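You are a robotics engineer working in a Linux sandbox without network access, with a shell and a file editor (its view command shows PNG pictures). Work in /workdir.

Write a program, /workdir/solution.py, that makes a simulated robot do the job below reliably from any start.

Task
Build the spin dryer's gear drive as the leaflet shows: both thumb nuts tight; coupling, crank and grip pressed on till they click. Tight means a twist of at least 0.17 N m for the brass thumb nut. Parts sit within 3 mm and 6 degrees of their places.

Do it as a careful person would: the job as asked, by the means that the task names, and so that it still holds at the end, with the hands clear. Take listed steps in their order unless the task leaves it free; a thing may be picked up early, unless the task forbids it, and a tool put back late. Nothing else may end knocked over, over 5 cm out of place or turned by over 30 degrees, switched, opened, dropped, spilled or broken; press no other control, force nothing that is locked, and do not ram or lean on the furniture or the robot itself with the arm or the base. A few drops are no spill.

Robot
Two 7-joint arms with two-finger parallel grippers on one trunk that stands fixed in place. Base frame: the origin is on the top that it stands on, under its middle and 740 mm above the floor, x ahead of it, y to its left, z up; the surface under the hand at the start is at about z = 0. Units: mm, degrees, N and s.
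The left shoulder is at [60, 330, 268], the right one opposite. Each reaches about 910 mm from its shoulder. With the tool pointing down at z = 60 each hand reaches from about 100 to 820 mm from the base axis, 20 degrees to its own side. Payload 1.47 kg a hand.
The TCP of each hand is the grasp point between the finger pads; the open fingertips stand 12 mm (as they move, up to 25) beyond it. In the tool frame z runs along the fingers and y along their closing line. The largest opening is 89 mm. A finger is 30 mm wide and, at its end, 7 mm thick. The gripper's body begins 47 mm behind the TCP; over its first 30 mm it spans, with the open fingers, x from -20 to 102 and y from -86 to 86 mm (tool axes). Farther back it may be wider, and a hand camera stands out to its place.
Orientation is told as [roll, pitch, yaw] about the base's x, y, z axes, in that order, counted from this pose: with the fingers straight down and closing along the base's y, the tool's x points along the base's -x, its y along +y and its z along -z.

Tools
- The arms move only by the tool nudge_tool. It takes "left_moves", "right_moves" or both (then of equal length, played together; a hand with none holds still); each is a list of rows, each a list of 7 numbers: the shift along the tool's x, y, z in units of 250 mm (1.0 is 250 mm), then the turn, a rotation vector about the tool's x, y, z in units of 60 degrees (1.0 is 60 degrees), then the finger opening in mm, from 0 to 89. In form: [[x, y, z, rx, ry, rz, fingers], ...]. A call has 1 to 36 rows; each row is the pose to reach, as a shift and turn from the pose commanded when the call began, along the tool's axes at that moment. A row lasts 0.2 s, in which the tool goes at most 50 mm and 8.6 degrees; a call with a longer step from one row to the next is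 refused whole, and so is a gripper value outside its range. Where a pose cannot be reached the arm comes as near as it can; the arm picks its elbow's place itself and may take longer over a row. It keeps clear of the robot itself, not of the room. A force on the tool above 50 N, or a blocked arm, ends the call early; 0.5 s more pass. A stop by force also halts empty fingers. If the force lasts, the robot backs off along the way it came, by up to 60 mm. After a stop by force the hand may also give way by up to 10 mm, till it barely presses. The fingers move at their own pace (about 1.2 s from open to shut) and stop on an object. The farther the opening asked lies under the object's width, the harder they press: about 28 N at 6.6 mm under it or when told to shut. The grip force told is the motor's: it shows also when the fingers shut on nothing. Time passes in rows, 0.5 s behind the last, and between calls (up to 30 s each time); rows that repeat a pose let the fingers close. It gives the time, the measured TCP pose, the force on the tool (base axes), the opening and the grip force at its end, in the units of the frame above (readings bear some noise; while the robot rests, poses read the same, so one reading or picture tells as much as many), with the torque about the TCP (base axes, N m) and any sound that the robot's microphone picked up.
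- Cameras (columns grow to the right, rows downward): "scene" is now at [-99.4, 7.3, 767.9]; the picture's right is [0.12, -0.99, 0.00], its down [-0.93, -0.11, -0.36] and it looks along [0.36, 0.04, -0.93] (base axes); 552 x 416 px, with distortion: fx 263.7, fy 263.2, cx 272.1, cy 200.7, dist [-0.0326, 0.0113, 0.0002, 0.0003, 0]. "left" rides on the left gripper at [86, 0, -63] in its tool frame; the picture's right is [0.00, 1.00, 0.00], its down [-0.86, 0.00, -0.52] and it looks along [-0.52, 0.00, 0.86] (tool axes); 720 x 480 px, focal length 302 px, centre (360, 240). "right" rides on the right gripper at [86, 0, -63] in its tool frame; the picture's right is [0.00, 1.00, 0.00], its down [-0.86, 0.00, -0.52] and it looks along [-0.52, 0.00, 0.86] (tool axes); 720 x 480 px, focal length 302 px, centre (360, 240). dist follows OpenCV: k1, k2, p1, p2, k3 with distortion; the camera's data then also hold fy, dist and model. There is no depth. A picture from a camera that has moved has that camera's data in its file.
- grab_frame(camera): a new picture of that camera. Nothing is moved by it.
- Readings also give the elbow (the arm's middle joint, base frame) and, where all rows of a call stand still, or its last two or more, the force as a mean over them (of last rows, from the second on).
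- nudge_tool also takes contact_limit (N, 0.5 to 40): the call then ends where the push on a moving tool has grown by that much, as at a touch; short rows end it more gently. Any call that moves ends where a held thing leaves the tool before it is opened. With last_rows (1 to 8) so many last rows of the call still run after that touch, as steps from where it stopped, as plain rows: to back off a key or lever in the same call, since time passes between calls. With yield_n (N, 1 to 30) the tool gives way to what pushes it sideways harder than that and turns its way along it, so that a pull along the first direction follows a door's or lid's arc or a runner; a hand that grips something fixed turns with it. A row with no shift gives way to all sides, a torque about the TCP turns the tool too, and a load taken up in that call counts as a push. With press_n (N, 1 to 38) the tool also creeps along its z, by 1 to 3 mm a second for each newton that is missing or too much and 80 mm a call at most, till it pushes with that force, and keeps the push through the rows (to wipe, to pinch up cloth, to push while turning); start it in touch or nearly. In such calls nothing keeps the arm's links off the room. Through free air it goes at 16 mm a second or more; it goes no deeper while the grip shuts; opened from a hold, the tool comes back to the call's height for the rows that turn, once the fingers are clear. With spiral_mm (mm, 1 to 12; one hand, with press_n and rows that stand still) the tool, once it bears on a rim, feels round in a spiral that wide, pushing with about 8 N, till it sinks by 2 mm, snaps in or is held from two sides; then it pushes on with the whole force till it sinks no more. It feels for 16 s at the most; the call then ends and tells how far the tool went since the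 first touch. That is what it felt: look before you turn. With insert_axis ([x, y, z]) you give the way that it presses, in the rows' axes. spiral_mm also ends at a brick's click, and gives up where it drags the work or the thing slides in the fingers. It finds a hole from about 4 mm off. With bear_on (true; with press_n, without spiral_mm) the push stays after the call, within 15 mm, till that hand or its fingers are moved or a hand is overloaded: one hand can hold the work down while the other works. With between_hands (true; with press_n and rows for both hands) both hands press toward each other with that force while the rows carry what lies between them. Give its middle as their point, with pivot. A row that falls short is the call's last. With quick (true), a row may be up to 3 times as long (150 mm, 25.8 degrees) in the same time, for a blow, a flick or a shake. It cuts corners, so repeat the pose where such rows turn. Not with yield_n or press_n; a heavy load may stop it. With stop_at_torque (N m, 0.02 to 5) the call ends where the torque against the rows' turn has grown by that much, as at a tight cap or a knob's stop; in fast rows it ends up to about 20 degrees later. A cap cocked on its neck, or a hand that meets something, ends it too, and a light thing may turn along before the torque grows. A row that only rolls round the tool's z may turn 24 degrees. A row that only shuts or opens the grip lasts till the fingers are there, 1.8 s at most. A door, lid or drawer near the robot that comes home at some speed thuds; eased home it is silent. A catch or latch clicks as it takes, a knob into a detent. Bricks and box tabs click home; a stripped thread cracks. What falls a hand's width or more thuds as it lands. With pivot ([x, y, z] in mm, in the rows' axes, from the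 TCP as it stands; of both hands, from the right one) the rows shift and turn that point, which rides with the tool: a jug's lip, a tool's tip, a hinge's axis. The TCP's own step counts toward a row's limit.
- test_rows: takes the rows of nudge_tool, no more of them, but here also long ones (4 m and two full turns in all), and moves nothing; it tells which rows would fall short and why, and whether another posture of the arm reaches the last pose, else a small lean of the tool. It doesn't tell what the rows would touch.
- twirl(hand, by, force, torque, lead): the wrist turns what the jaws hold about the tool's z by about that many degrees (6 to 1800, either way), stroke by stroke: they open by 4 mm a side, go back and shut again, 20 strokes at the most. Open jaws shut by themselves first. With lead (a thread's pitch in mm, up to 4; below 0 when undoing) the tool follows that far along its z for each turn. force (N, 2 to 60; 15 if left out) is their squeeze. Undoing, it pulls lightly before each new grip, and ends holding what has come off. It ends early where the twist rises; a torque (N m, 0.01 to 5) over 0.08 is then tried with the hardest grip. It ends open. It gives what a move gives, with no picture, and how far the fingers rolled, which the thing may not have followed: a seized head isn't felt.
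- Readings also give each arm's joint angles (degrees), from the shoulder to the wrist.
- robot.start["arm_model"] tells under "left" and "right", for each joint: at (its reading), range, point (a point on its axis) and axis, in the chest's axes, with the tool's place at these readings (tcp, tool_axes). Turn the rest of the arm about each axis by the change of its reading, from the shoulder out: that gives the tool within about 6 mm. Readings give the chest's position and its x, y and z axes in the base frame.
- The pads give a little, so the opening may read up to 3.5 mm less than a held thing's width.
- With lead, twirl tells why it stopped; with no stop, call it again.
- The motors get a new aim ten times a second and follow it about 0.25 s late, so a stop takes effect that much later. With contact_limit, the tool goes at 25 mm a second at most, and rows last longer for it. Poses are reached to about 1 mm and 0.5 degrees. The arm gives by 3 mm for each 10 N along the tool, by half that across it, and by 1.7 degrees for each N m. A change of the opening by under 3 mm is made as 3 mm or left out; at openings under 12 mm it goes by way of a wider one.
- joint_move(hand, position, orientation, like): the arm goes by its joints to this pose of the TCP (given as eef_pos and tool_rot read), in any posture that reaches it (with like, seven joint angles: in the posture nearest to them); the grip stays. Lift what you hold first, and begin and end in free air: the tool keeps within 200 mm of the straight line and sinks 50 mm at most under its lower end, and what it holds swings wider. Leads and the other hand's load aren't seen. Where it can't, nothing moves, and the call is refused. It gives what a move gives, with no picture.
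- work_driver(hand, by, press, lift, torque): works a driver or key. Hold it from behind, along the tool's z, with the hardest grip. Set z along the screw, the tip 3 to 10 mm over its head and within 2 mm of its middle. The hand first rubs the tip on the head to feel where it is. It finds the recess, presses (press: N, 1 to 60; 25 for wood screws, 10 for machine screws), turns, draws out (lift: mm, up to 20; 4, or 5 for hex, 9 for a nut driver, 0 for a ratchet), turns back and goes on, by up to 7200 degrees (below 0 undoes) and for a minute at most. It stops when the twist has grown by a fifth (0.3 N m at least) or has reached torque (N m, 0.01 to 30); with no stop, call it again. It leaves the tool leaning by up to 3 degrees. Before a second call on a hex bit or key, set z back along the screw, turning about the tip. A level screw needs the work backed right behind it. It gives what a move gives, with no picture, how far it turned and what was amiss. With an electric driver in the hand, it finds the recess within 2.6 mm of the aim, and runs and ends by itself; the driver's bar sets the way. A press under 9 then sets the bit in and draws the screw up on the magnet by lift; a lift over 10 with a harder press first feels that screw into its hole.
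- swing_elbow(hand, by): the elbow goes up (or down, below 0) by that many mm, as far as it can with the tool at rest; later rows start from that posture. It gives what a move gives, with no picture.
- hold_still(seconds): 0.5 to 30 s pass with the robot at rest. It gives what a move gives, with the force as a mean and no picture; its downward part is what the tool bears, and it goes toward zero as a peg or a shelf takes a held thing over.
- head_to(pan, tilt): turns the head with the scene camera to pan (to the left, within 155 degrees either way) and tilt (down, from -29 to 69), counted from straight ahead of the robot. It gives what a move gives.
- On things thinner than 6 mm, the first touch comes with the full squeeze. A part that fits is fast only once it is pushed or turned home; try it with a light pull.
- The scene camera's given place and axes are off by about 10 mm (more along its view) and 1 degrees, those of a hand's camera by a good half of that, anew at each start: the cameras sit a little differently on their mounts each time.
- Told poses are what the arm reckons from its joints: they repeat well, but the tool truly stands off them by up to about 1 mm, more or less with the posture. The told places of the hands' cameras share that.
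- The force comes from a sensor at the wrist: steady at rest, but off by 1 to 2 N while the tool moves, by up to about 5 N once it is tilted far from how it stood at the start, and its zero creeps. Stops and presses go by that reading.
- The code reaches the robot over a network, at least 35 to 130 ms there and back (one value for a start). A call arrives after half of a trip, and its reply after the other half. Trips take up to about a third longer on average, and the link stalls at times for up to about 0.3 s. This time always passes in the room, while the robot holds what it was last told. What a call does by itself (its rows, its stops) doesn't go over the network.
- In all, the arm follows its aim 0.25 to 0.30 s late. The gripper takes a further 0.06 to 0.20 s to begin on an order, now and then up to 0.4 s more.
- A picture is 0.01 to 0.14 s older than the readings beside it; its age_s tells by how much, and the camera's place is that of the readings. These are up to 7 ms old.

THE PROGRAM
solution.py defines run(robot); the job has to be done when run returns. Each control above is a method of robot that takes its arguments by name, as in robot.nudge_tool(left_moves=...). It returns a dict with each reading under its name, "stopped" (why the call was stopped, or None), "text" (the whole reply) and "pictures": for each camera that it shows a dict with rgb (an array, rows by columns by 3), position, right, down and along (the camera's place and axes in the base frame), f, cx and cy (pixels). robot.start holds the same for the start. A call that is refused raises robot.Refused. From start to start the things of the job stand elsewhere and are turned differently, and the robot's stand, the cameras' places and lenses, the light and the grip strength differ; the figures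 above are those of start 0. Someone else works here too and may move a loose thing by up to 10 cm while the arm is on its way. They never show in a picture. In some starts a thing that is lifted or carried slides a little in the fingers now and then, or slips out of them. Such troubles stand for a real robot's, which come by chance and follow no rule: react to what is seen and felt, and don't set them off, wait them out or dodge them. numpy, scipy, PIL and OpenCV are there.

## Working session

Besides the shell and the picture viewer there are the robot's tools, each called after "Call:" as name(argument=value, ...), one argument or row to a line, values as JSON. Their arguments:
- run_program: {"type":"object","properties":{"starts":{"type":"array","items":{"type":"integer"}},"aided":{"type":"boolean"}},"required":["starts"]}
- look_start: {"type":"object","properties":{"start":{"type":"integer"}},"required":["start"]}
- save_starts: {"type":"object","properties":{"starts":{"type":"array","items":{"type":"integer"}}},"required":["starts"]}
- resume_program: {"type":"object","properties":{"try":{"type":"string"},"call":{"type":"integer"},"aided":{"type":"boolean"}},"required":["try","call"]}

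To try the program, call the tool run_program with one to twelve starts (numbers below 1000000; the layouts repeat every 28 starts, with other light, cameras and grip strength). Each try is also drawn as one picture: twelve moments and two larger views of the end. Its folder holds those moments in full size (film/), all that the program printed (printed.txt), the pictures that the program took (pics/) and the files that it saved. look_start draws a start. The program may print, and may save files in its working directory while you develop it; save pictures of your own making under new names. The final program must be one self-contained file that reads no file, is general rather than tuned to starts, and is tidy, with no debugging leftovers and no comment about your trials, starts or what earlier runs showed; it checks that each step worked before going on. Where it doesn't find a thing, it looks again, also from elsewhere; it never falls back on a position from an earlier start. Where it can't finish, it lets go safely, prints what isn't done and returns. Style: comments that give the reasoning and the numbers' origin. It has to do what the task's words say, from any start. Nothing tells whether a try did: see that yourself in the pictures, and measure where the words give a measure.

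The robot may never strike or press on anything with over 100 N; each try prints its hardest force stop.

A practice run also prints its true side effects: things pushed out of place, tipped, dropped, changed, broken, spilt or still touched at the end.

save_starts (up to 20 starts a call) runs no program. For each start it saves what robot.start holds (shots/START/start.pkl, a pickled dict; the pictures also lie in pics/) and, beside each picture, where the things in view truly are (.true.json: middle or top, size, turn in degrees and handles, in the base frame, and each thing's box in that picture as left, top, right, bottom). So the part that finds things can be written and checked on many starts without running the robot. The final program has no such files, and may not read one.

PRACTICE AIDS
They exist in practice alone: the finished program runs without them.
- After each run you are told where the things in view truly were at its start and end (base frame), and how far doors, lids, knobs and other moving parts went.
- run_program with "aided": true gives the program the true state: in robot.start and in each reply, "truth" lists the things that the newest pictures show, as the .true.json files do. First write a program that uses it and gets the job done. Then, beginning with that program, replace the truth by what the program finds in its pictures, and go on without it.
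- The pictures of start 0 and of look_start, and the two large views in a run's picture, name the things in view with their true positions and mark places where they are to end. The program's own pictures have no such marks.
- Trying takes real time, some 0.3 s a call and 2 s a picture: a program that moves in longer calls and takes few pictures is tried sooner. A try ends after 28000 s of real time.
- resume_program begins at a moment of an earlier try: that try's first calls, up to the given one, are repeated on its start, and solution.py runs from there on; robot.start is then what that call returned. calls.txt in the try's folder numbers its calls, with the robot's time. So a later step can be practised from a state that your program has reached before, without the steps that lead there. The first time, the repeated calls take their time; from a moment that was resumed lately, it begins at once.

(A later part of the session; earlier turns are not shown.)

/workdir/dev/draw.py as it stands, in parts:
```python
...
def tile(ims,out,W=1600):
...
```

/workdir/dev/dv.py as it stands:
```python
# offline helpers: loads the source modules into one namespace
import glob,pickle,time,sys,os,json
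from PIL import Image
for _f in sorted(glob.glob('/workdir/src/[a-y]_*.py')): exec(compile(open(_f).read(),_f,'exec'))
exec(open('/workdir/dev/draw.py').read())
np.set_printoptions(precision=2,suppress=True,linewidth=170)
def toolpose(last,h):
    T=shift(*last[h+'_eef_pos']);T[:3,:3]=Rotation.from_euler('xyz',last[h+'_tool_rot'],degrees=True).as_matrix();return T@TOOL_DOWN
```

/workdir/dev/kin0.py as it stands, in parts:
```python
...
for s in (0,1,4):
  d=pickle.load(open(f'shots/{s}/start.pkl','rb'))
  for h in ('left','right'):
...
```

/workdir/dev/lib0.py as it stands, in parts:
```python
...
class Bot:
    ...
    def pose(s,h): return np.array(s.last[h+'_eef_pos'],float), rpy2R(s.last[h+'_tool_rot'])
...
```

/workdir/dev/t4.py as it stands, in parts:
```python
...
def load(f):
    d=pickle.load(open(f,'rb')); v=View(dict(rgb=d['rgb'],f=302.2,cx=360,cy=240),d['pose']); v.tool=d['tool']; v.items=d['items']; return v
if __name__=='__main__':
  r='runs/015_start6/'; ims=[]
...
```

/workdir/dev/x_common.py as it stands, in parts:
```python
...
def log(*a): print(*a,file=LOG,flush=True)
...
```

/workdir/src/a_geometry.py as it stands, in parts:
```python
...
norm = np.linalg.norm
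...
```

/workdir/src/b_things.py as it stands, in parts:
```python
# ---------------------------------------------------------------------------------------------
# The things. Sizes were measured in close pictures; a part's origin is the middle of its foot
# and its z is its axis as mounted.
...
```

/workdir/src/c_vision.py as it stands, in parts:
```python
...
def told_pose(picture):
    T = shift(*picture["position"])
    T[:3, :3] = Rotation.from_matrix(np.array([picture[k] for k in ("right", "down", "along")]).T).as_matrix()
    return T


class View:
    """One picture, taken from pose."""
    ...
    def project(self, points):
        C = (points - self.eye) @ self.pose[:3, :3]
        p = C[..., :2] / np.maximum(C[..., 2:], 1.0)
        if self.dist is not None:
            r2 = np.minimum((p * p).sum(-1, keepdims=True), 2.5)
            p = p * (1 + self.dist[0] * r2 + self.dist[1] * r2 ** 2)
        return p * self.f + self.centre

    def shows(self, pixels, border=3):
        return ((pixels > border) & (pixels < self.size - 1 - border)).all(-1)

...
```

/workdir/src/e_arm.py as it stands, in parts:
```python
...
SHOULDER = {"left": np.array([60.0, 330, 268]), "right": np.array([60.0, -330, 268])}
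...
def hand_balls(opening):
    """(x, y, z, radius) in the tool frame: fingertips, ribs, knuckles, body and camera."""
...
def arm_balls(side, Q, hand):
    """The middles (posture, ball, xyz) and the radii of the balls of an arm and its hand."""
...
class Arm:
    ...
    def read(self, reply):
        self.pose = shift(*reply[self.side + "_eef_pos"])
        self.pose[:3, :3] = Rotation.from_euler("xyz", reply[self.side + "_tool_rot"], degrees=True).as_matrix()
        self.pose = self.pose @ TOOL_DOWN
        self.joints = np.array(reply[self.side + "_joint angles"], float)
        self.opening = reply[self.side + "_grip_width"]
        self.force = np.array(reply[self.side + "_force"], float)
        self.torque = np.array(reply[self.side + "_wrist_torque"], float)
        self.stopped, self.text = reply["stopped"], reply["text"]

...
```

View /workdir/start0/pics/000_scene.png

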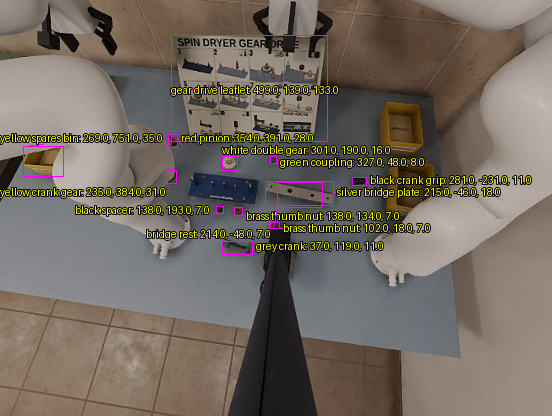

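View /workdir/dev/mont0.png

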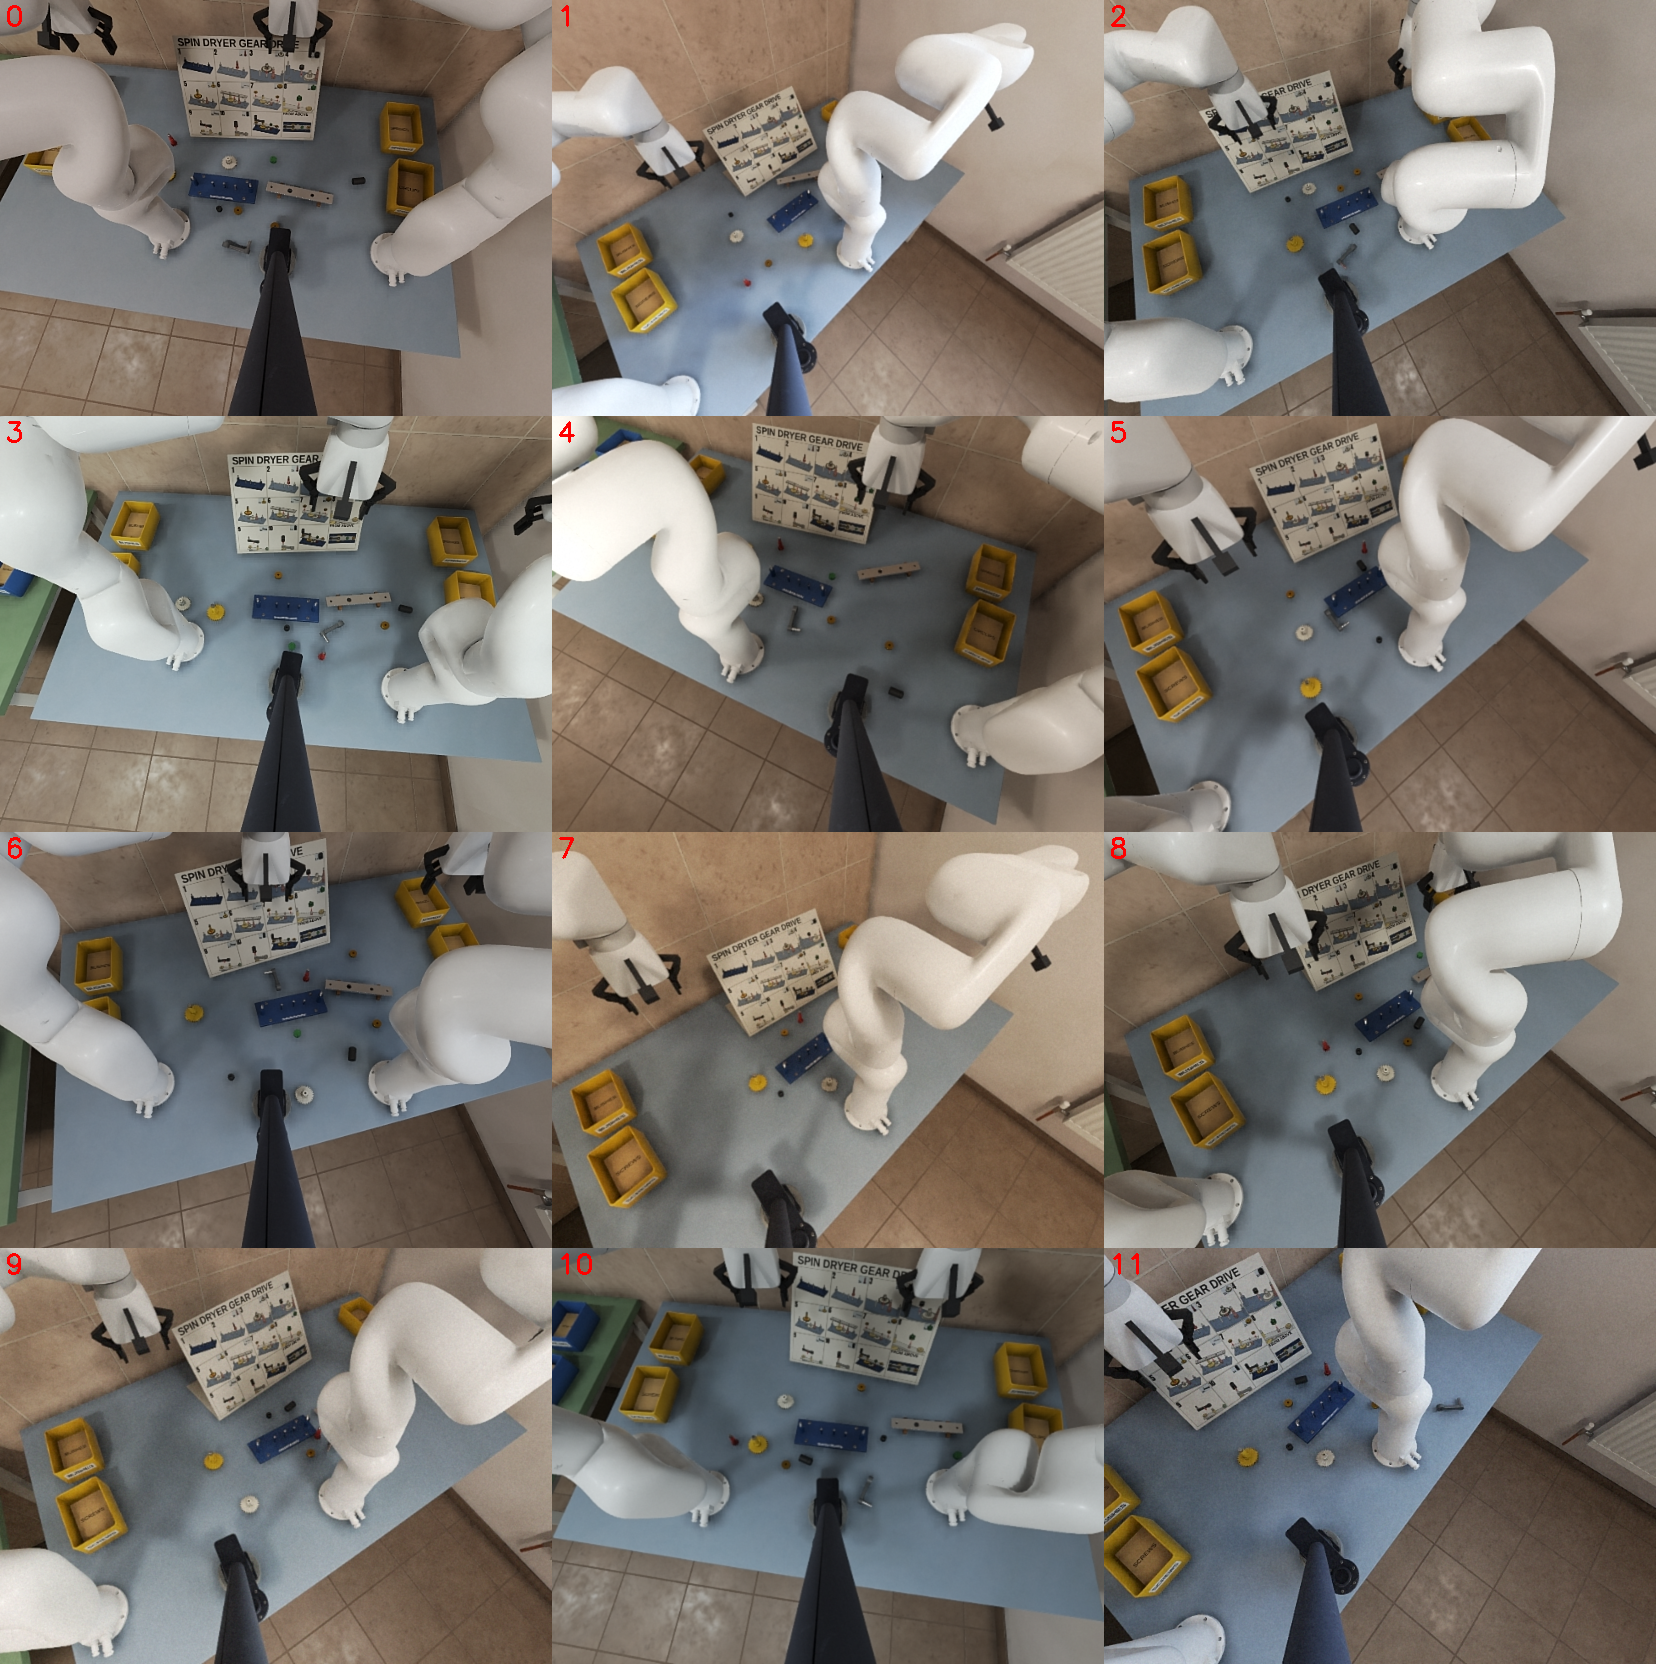

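View /workdir/dev/mont1.png

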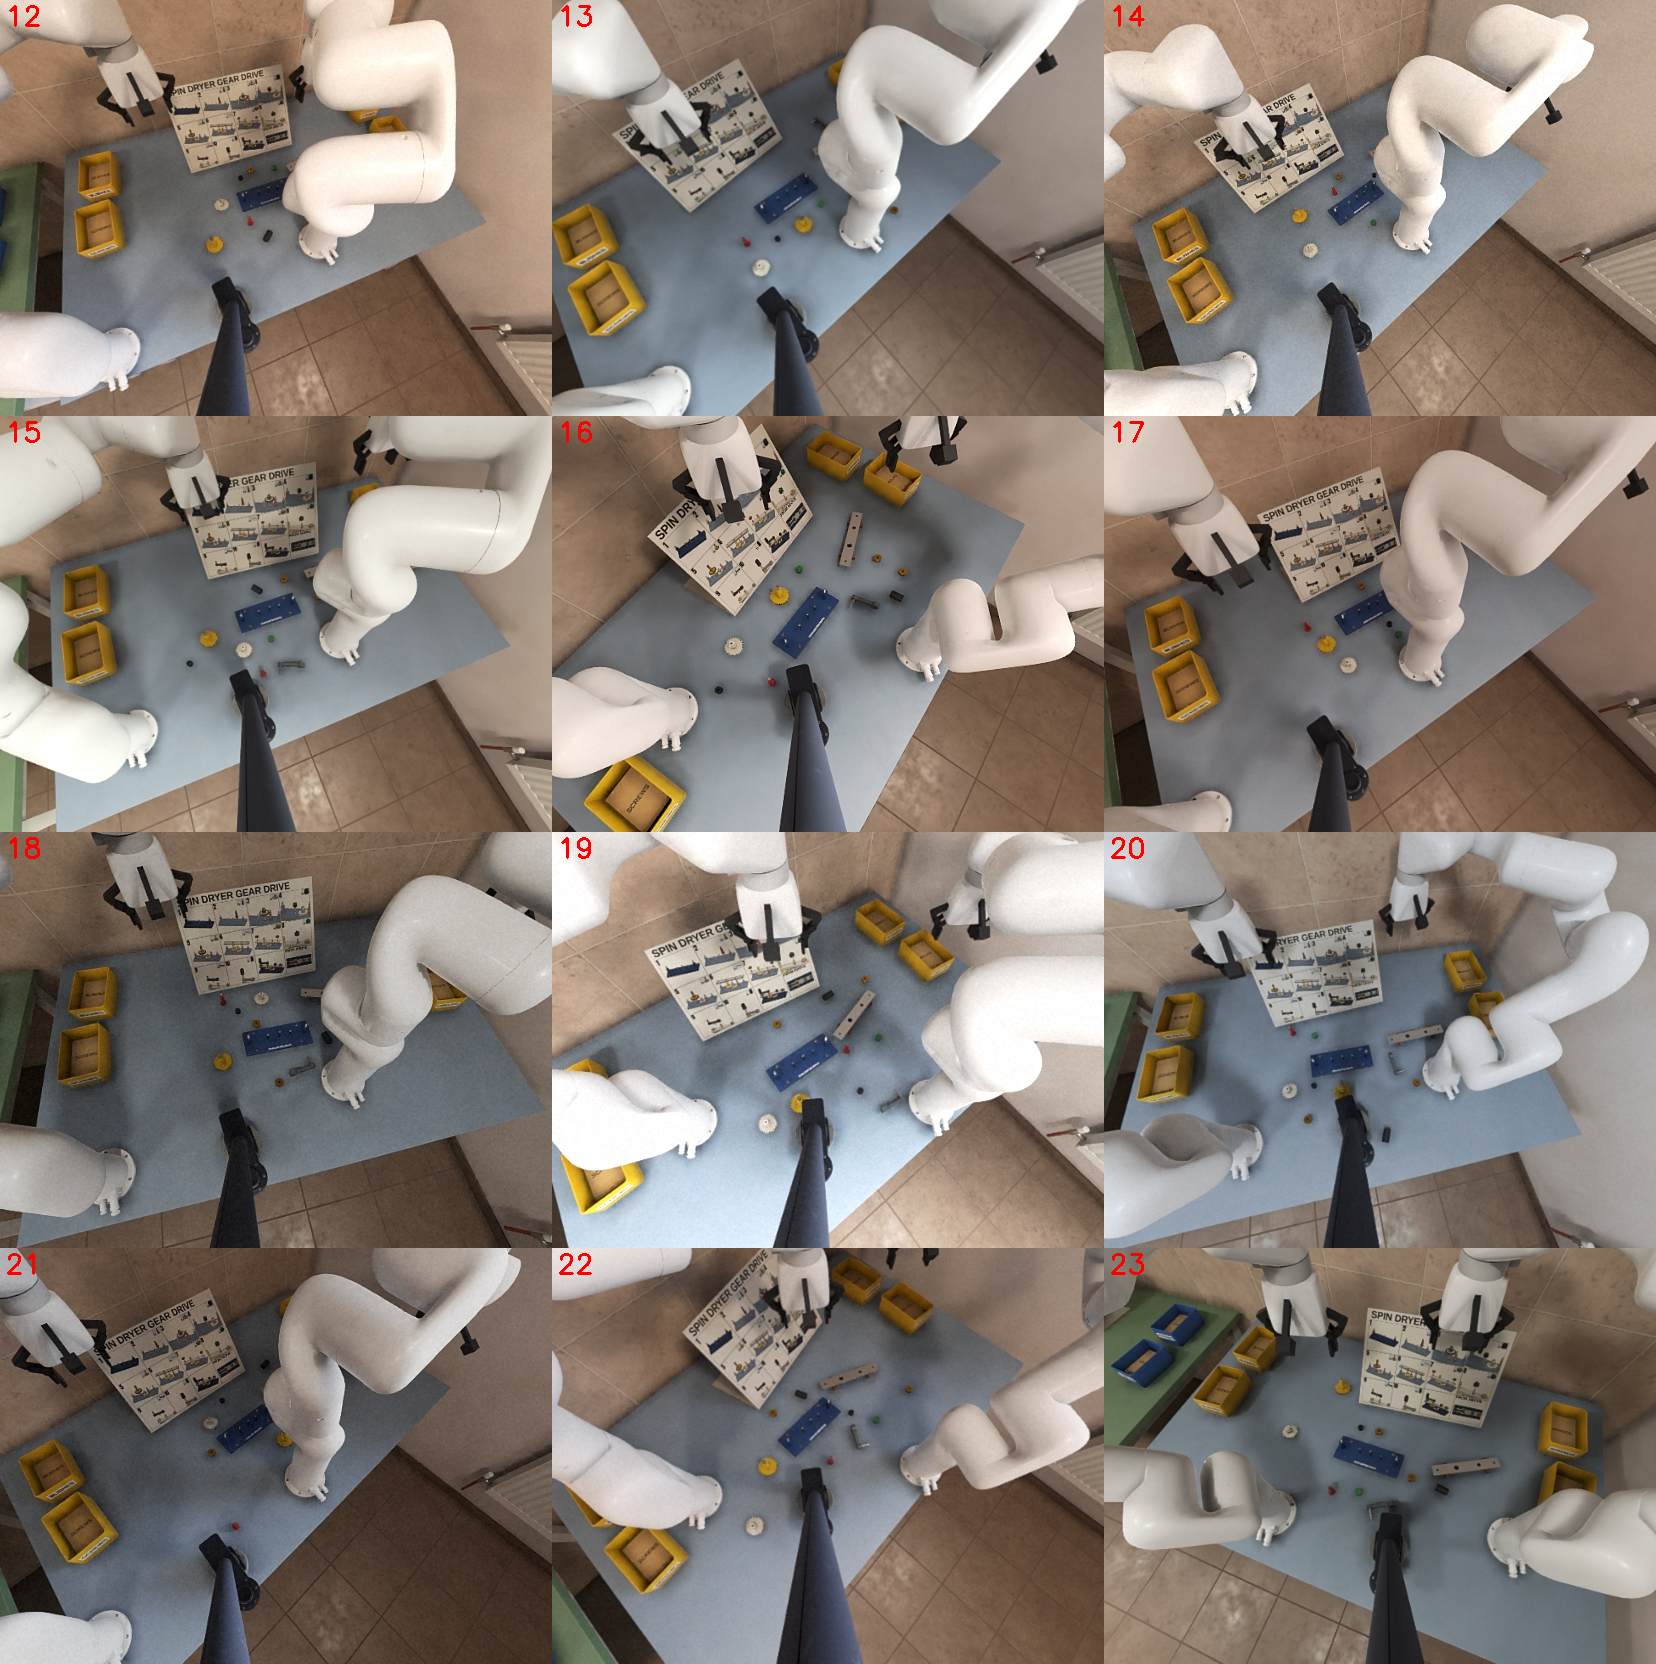

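View /workdir/dev/mont2.png

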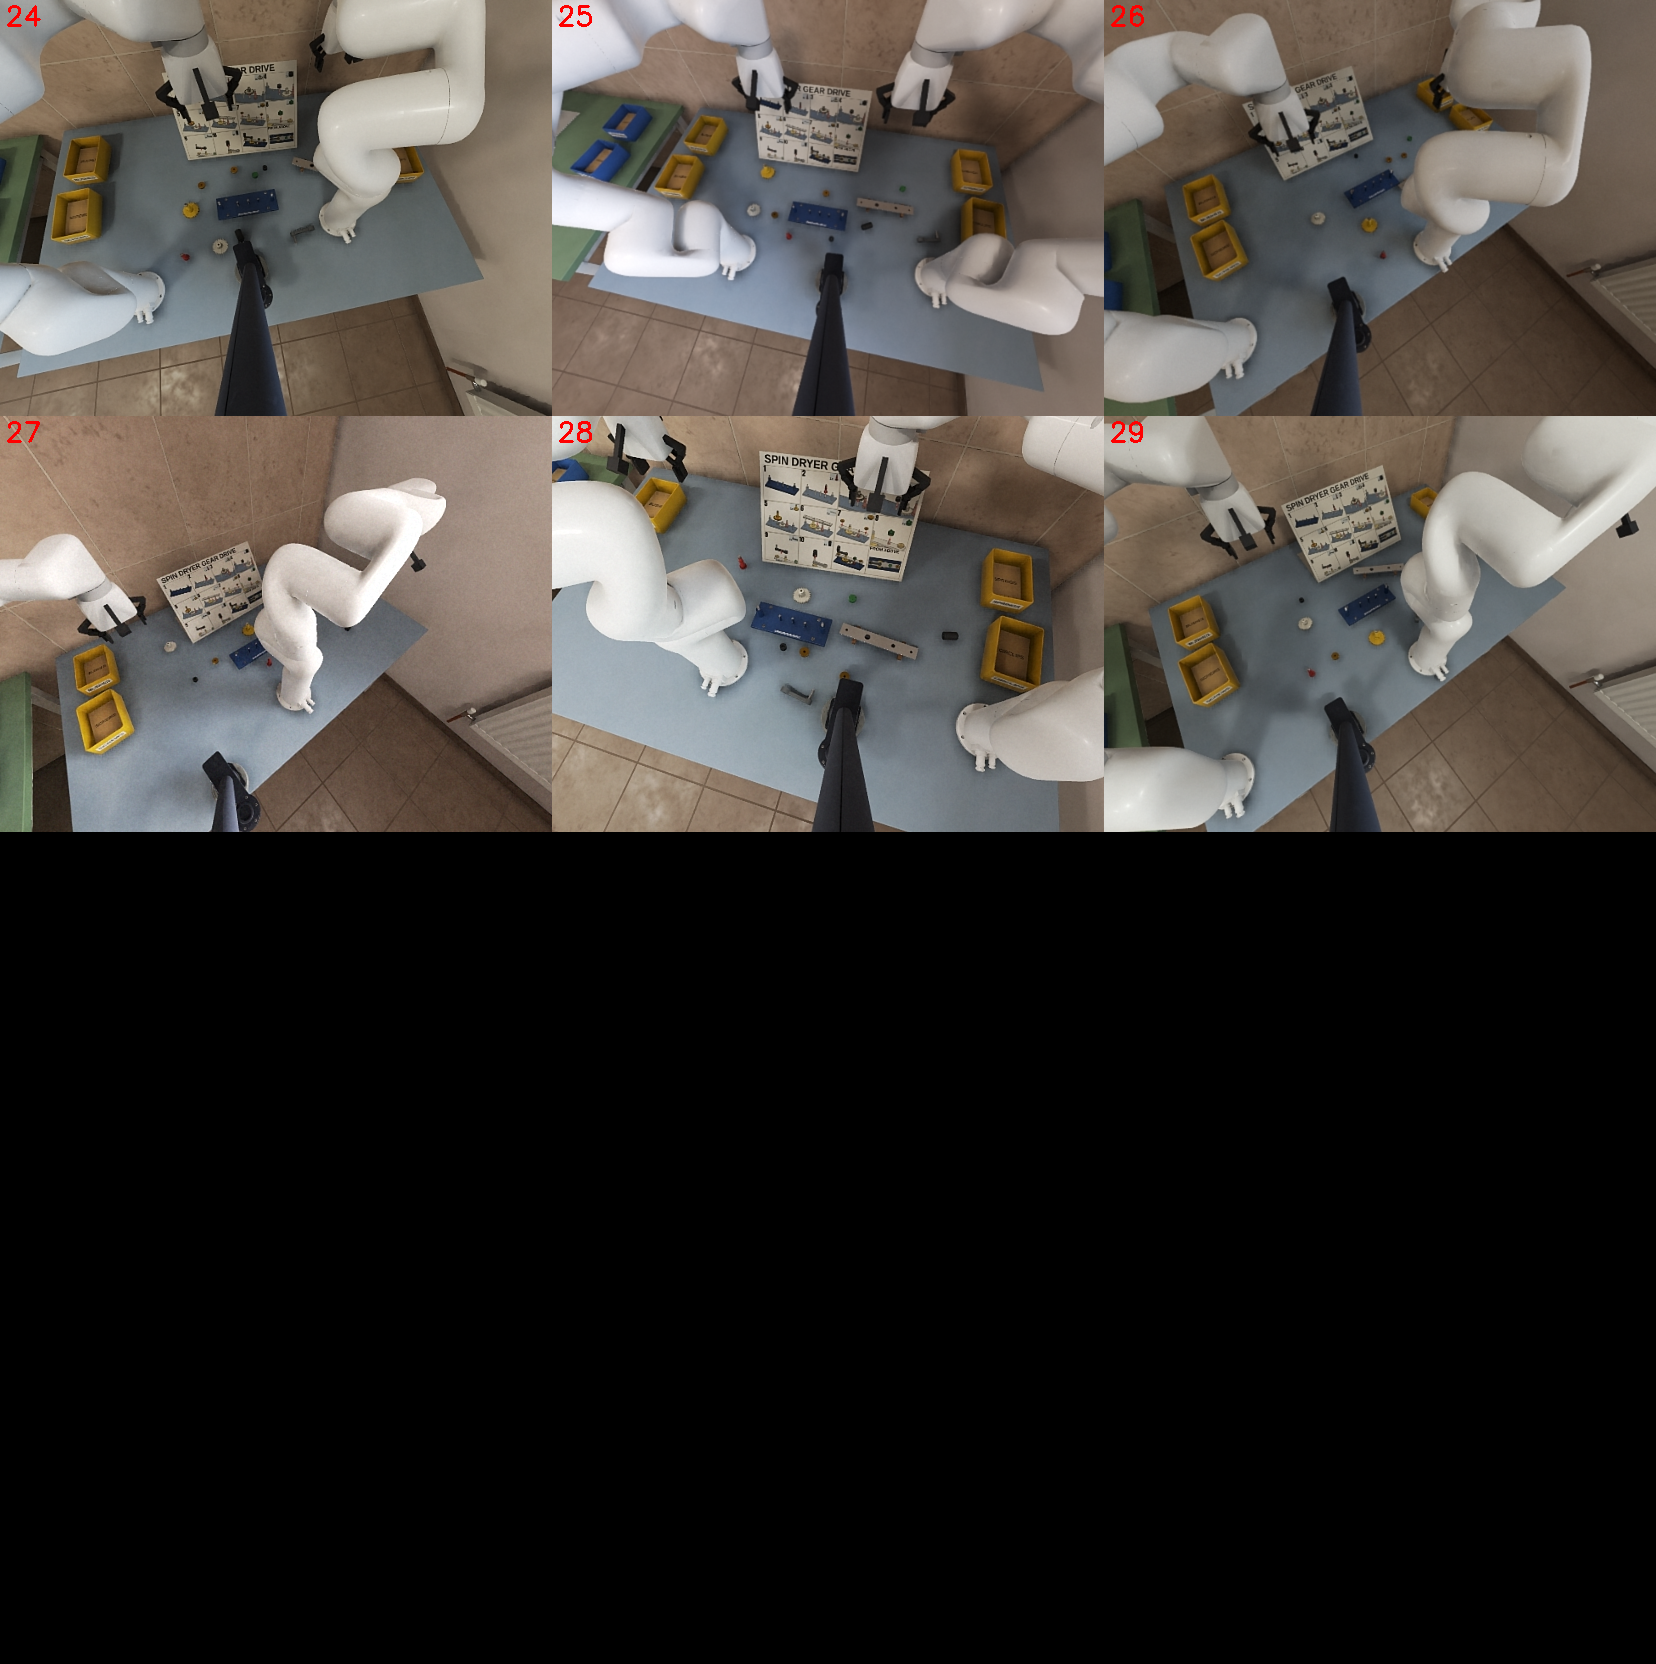

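```bash
cd /workdir && grep -h -A1 "twirl" runs/016_start6/log.txt | cut -c1-520 | head -24; cat shots/1/pics/000_left.true.json | head -c 900; echo; cat shots/1/pics/000_scene.json
```

```text
#130 twirl hand=left by=360 lead=1.0 torque=0.05 | t276 270.5 26.1 90.2 / -0.5 -0.4 -32.4 F 0 -0.1 -0.1 Tz -0.01 w 36.0 0.1   fingers rolled: 360.0 | strokes: 3
#131 grab_ camera=left 
--
#133 twirl hand=left by=720 lead=1.0 torque=0.05 | t356 271.7 25.2 80.3 / -0.3 0 -31.4 F 0.1 -0.4 -0.4 Tz 0.0 w 35.6 0.0   fingers rolled: 720.0 | strokes: 6
#134 grab_ camera=left 
--
#135 twirl hand=left by=720 lead=1.0 torque=0.05 | t416 271.2 25.3 77.7 / 0.4 0.1 148.2 F 0.3 0.2 -0.2 Tz 0.0 w 35.6 0.0   fingers rolled: 720.0 | strokes: 6
#136 grab_ camera=left 
--
#137 twirl hand=left by=720 lead=1.0 torque=0.05 | t458 271.3 24.7 77.2 / 0.2 0.5 56.5 F 0.1 -0.4 -0.2 Tz 0.0 w 35.6 0.1  STOP the twist at the wrist rose to the torque asked for fingers rolled: 367.0 | strokes: 6 | stopped: the twist at the wrist rose to the torque asked for
#138 grab_ camera=left 
--
#165 twirl hand=left by=360 lead=1.0 torque=0.2 | t530 272.2 24 77.3 / 0.5 0 115.7 F 0.2 -0.4 -0.2 Tz 0.01 w 37.6 0.0  STOP the twist at the wrist rose to the torque asked for fingers rolled: 0.0 | strokes: 2 | stopped: the twist at the wrist rose to the torque asked for
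#166 grab_ camera=left 
--
#167 twirl hand=left by=360 lead=1.0 torque=0.3 | t544 271.7 23.7 77.2 / 0.2 0 90.9 F -0.1 0 -0.2 Tz 0.02 w 36.8 0.0  STOP the twist at the wrist rose to the torque asked for fingers rolled: 21.0 | strokes: 2 | stopped: the twist at the wrist rose to the torque asked for
#168 grab_ camera=left 
--
#169 twirl hand=left by=360 lead=1.0 torque=0.45 | t583 271.7 24.5 77.4 / 0.5 -0.2 92.1 F 0 -0.3 -0.1 Tz 0.01 w 36.4 0.0   fingers rolled: 360.0 | strokes: 4
#170 grab_ camera=left 
--
#171 twirl hand=left by=360 lead=1.0 torque=0.7 | t611 271.5 25.1 77.3 / 0 -0.5 100.6 F 0.2 -0.4 -0.1 Tz 0.02 w 36.8 0.0  STOP it turns too hard, or the strokes slip, at about 0.38 N m fingers rolled: 132.0 | strokes: 4 | stopped: it turns too hard, or the strokes slip, at about 0.38 N m
#172 grab_ camera=left 
--
{"time_s": 0.0, "things": [{"name": "red pinion", "centre": [210.0, 21.0, 28.0], "size": [21.0, 21.0, 56.0], "yaw": 56.0, "tilt": 0, "foot_top_z": [0.0, 56.0]}, {"name": "white double gear", "centre": [392.0, -36.0, 16.0], "size": [51.0, 51.0, 32.0], "yaw": -170.0, "tilt": 0, "foot_top_z": [0.0, 32.0], "box": [314, 42, 362, 96]}, {"name": "black spacer", "centre": [493.0, -64.0, 7.0], "size": [18.0, 18.0, 13.0], "yaw": -14.0, "tilt": 0, "foot_top_z": [0.0, 13.0], "box": [311, 154, 326, 172]}, {"name": "yellow crank gear", "centre": [209.0, -224.0, 31.0], "size": [57.0, 57.0, 62.0], "yaw": -54.0, "tilt": 0, "foot_top_z": [0.0, 62.0]}, {"name": "silver bridge plate", "centre": [458.0, -390.0, 18.0], "size": [206.0, 32.0, 7.0], "yaw": -115.0, "tilt": 0, "foot_top_z": [14.0, 21.0], "box": [0, 110, 132, 185]}, {"name": "brass thumb nut", "centre": [223.0, -70.0, 7.0], "size": [25.0, 24.0, 13.
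{"position": [-97.8, -52.9, 786.3], "right": [-0.6482, -0.7615, 0.0], "down": [-0.6184, 0.5264, -0.5835], "along": [0.4443, -0.3782, -0.8121], "f": 231.2, "cx": 272.1, "cy": 200.7, "fy": 230.8, "dist": [-0.0326, 0.0113, 0.0002, 0.0003, 0], "model": "radial", "age_s": 0.047}
```

```bash
cd /workdir && cat > dev/m2.py <<'E'
exec(open('/workdir/dev/dv.py').read())
ims=[]
for s,c in((1,'left'),(7,'left'),(10,'right'),(19,'right'),(17,'right'),(22,'left')):
    ims.append(np.array(Image.open(f'shots/{s}/pics/000_{c}.png').convert('RGB')))
tile(ims,'dev/v.png',1440)
E
python dev/m2.py
```

```text
(no output)
```

View /workdir/dev/v.png

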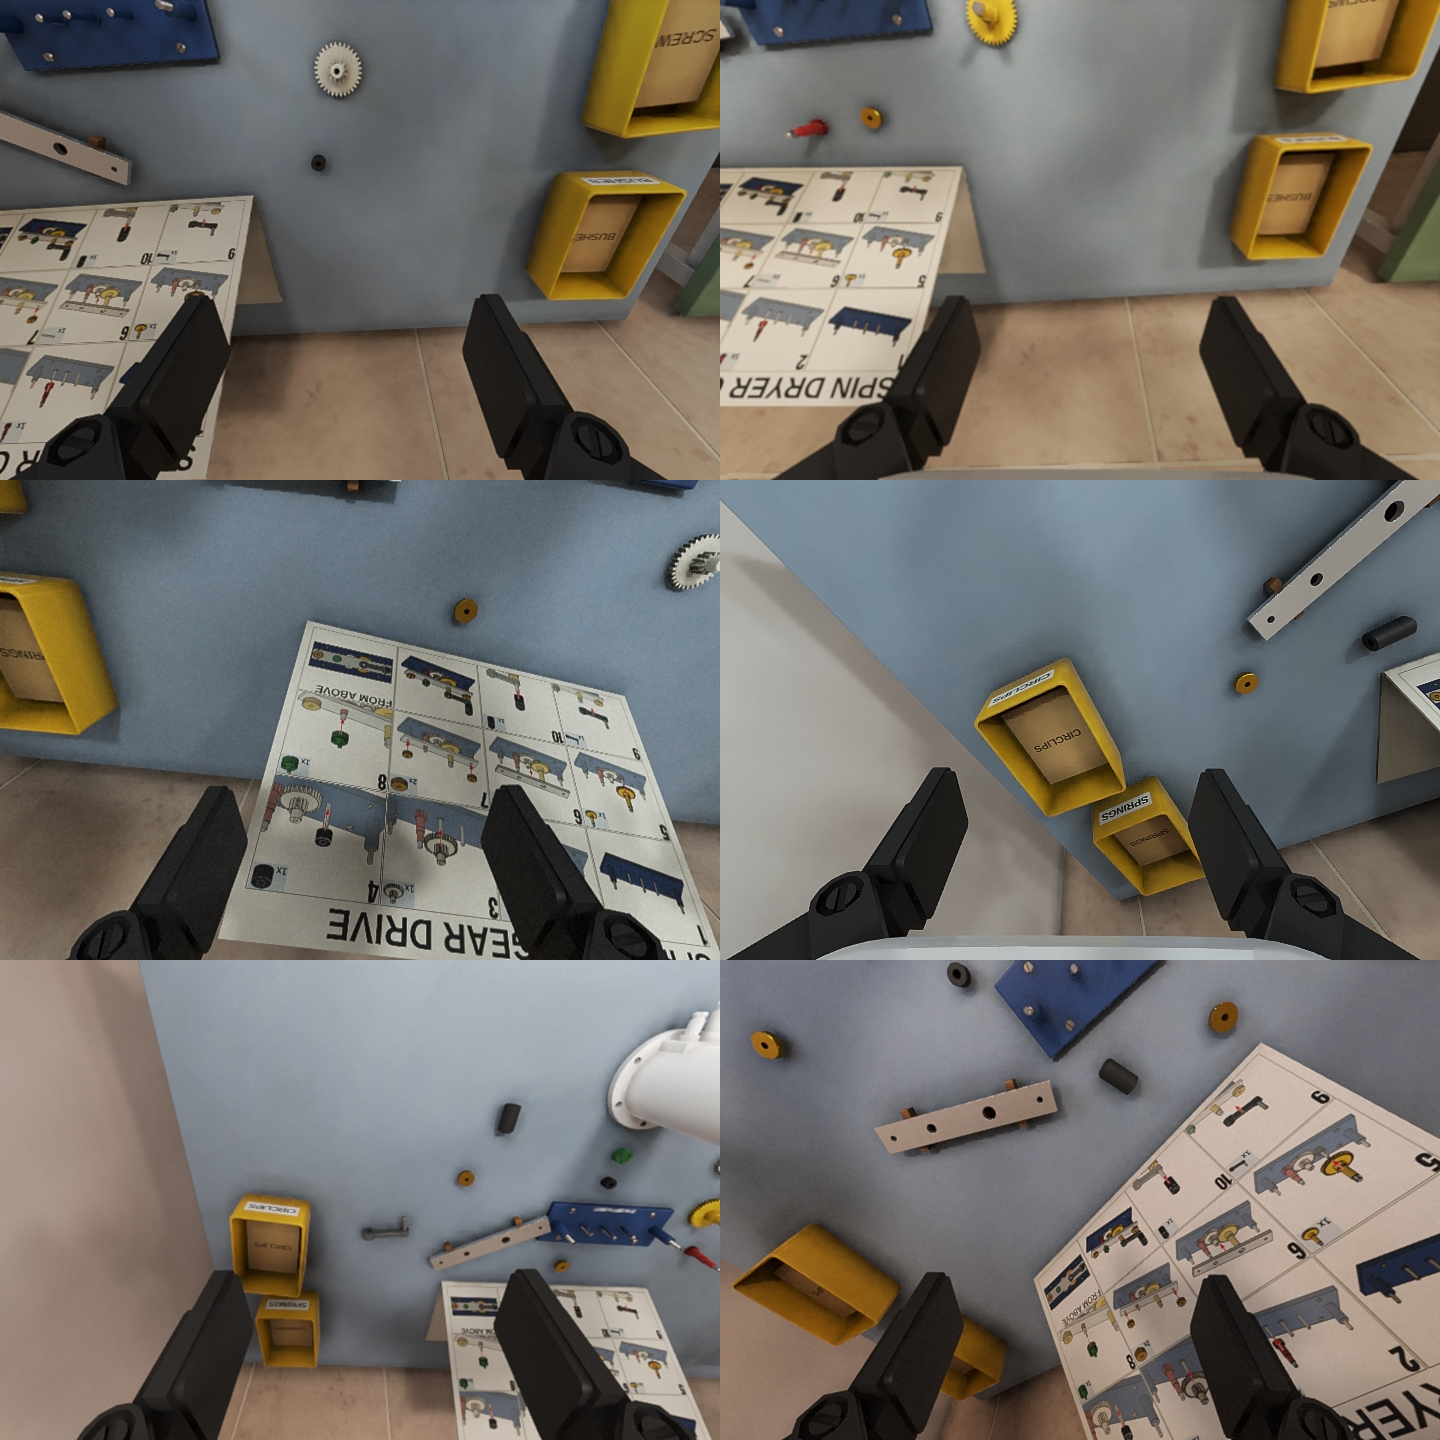

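```bash
cd /workdir && cat > dev/m3.py <<'E'
exec(open('/workdir/dev/dv.py').read())
ims=[]
for s,c in [(s,'scene') for s in (0,1,7,17,19,20,22,24)]+[(1,'left'),(7,'left'),(7,'right'),(10,'right'),(19,'right'),(17,'right'),(22,'left'),(0,'left')]:
    d=pickle.load(open(f'shots/{s}/start.pkl','rb')); p=d['pictures'][c]; v=View(p,told_pose(p))
    L=np.log(cv2.GaussianBlur(v.image,(0,0),1.5)+8); b=L[...,2]+L[...,1]-2*L[...,0]
    g=np.mgrid[0:400:10,-300:300:10,0:1].reshape(3,-1).T.astype(float); px=v.project(g); px=px[v.shows(px)].astype(int)
    ref=np.percentile(b[px[:,1],px[:,0]],70) if len(px) else 0
    im=cv2.applyColorMap(np.clip((b-ref+0.7)*255,0,255).astype(np.uint8),cv2.COLORMAP_TURBO)[...,::-1]
    im=cv2.resize(im,(400,290)); cv2.putText(im,f'{s}{c[0]} {ref:.2f}',(5,20),0,.7,(255,255,255),2); ims.append(im)
bar=cv2.applyColorMap(np.tile(np.linspace(0,255,1000).astype(np.uint8),(20,1)),cv2.COLORMAP_TURBO)[...,::-1].copy(); bar[:,::100]=0
tile(ims+[bar],'dev/v.png',1600)
E
python dev/m3.py
```

```text
(no output)
```

View /workdir/dev/v.png

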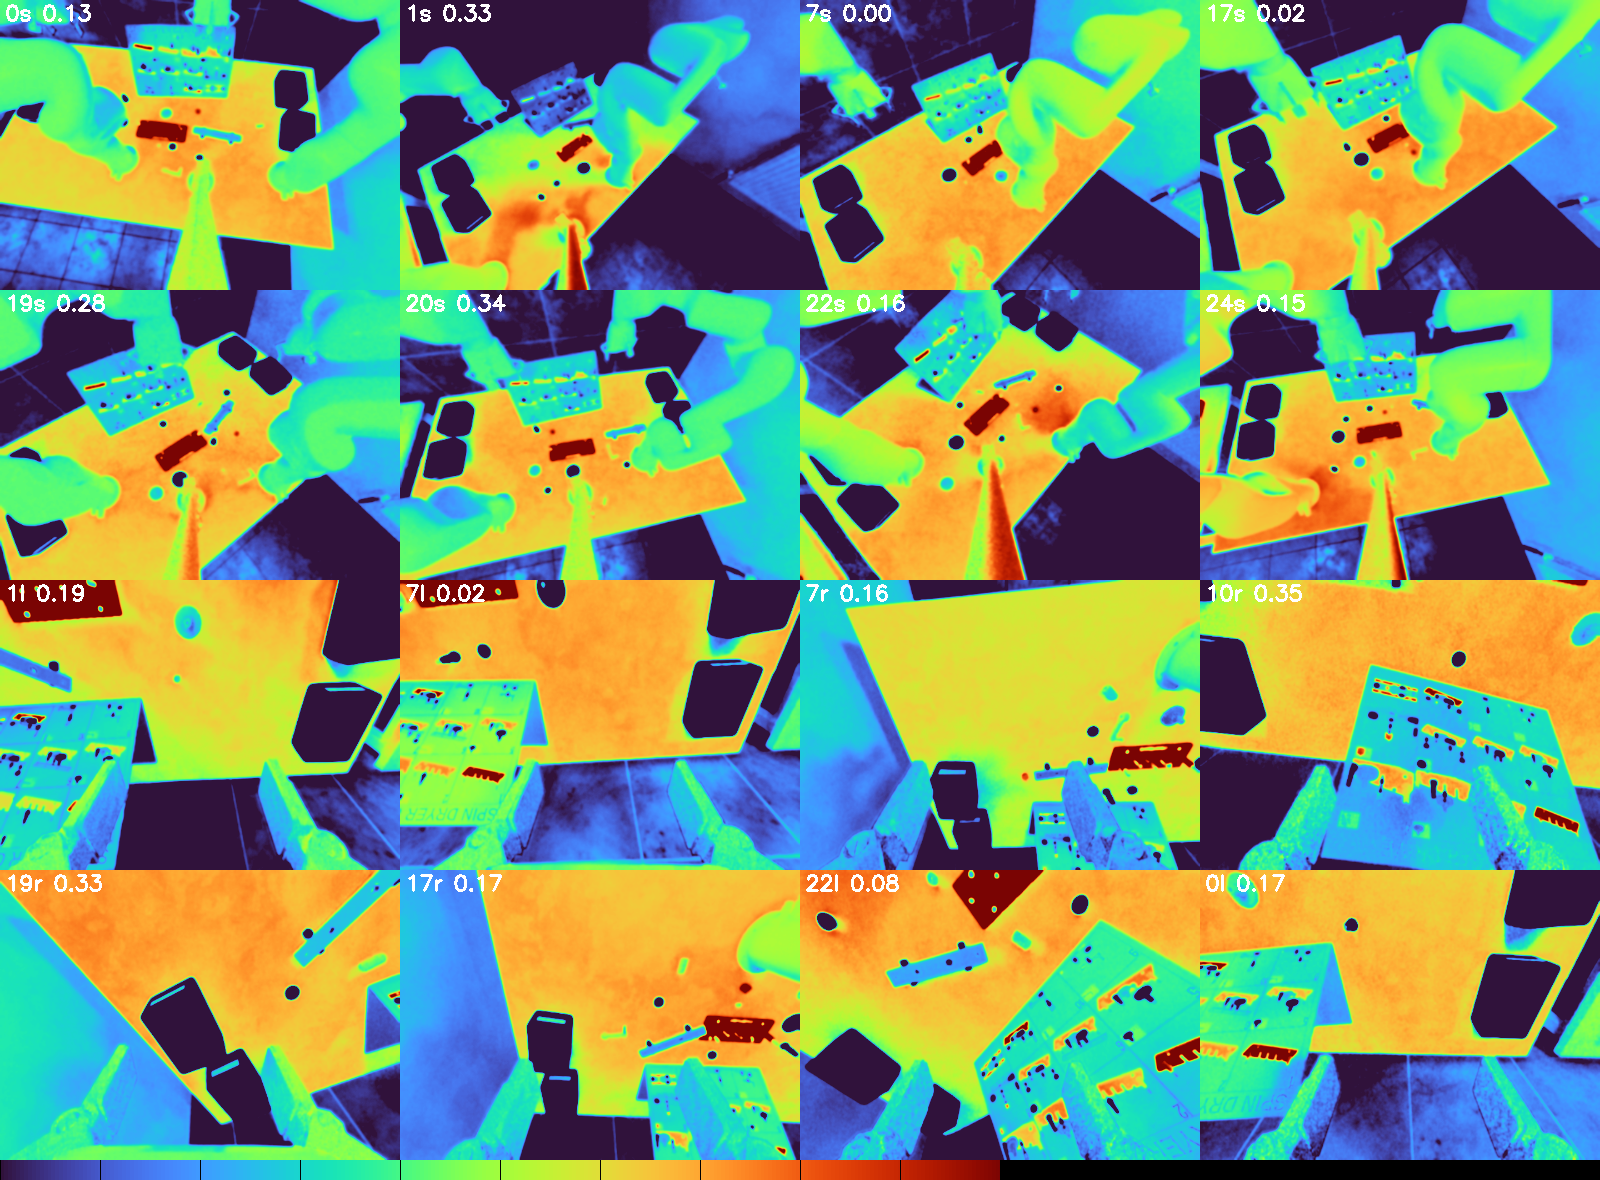

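```bash
cd /workdir && cat > dev/m4.py <<'E'
exec(open('/workdir/dev/dv.py').read())
def robot_mask(v,d):
    m=np.zeros(v.rgb.shape[:2],np.uint8)
    for side in SHOULDER:
        c,r=arm_balls(side,np.array(d[side+'_joint angles']),hand_balls(89)); c=c[0]
        c=np.vstack([c]+[[*SHOULDER[side][:2],z] for z in range(20,330,40)]); r=np.r_[r,[62]*4+[80]*4]
        depth=(c-v.eye)@v.pose[:3,2]
        for p,rr,dd in zip(v.project(c),r,depth):
            if dd>rr*1.5 and abs(p).max()<3000: cv2.circle(m,tuple(p.astype(int)),int(rr/dd*v.f[0]*1.1),1,-1)
    return m>0
def top_mask(v,d,cam):
    L=np.log(cv2.GaussianBlur(v.rgb.astype(np.float32),(0,0),1.5)+8); b=L[...,2]+L[...,1]-2*L[...,0]
    g=np.hypot(*[norm(cv2.Sobel(L,-1,*k),axis=2) for k in((1,0),(0,1))])/8
    smooth=(g<0.035)&~robot_mask(v,d)
    # reference
    ref=np.percentile(b[smooth],80)
    n,lab,st,_=cv2.connectedComponentsWithStats((smooth&(b>ref-.35)).astype(np.uint8),connectivity=4)
    keep=[k for k in range(1,n) if st[k,4]>0.012*b.size and np.median(b[lab==k])>ref-.15]
    return np.isin(lab,keep),ref
if __name__=='__main__':
  ims=[]; cam=sys.argv[1]
  for s in range(30):
    d=pickle.load(open(f'shots/{s}/start.pkl','rb')); p=d['pictures'][cam]; v=View(p,told_pose(p))
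    m,ref=top_mask(v,d,cam); im=v.rgb.copy(); im[m]=im[m]*[.6,1,.3]
    im=cv2.resize(im,(300,215),interpolation=cv2.INTER_AREA); cv2.putText(im,f'{s}',(5,20),0,.7,(255,0,0),2); ims.append(im)
  tile(ims,'dev/v.png',1500)
E
python dev/m4.py scene
```

```text
(no output)
```

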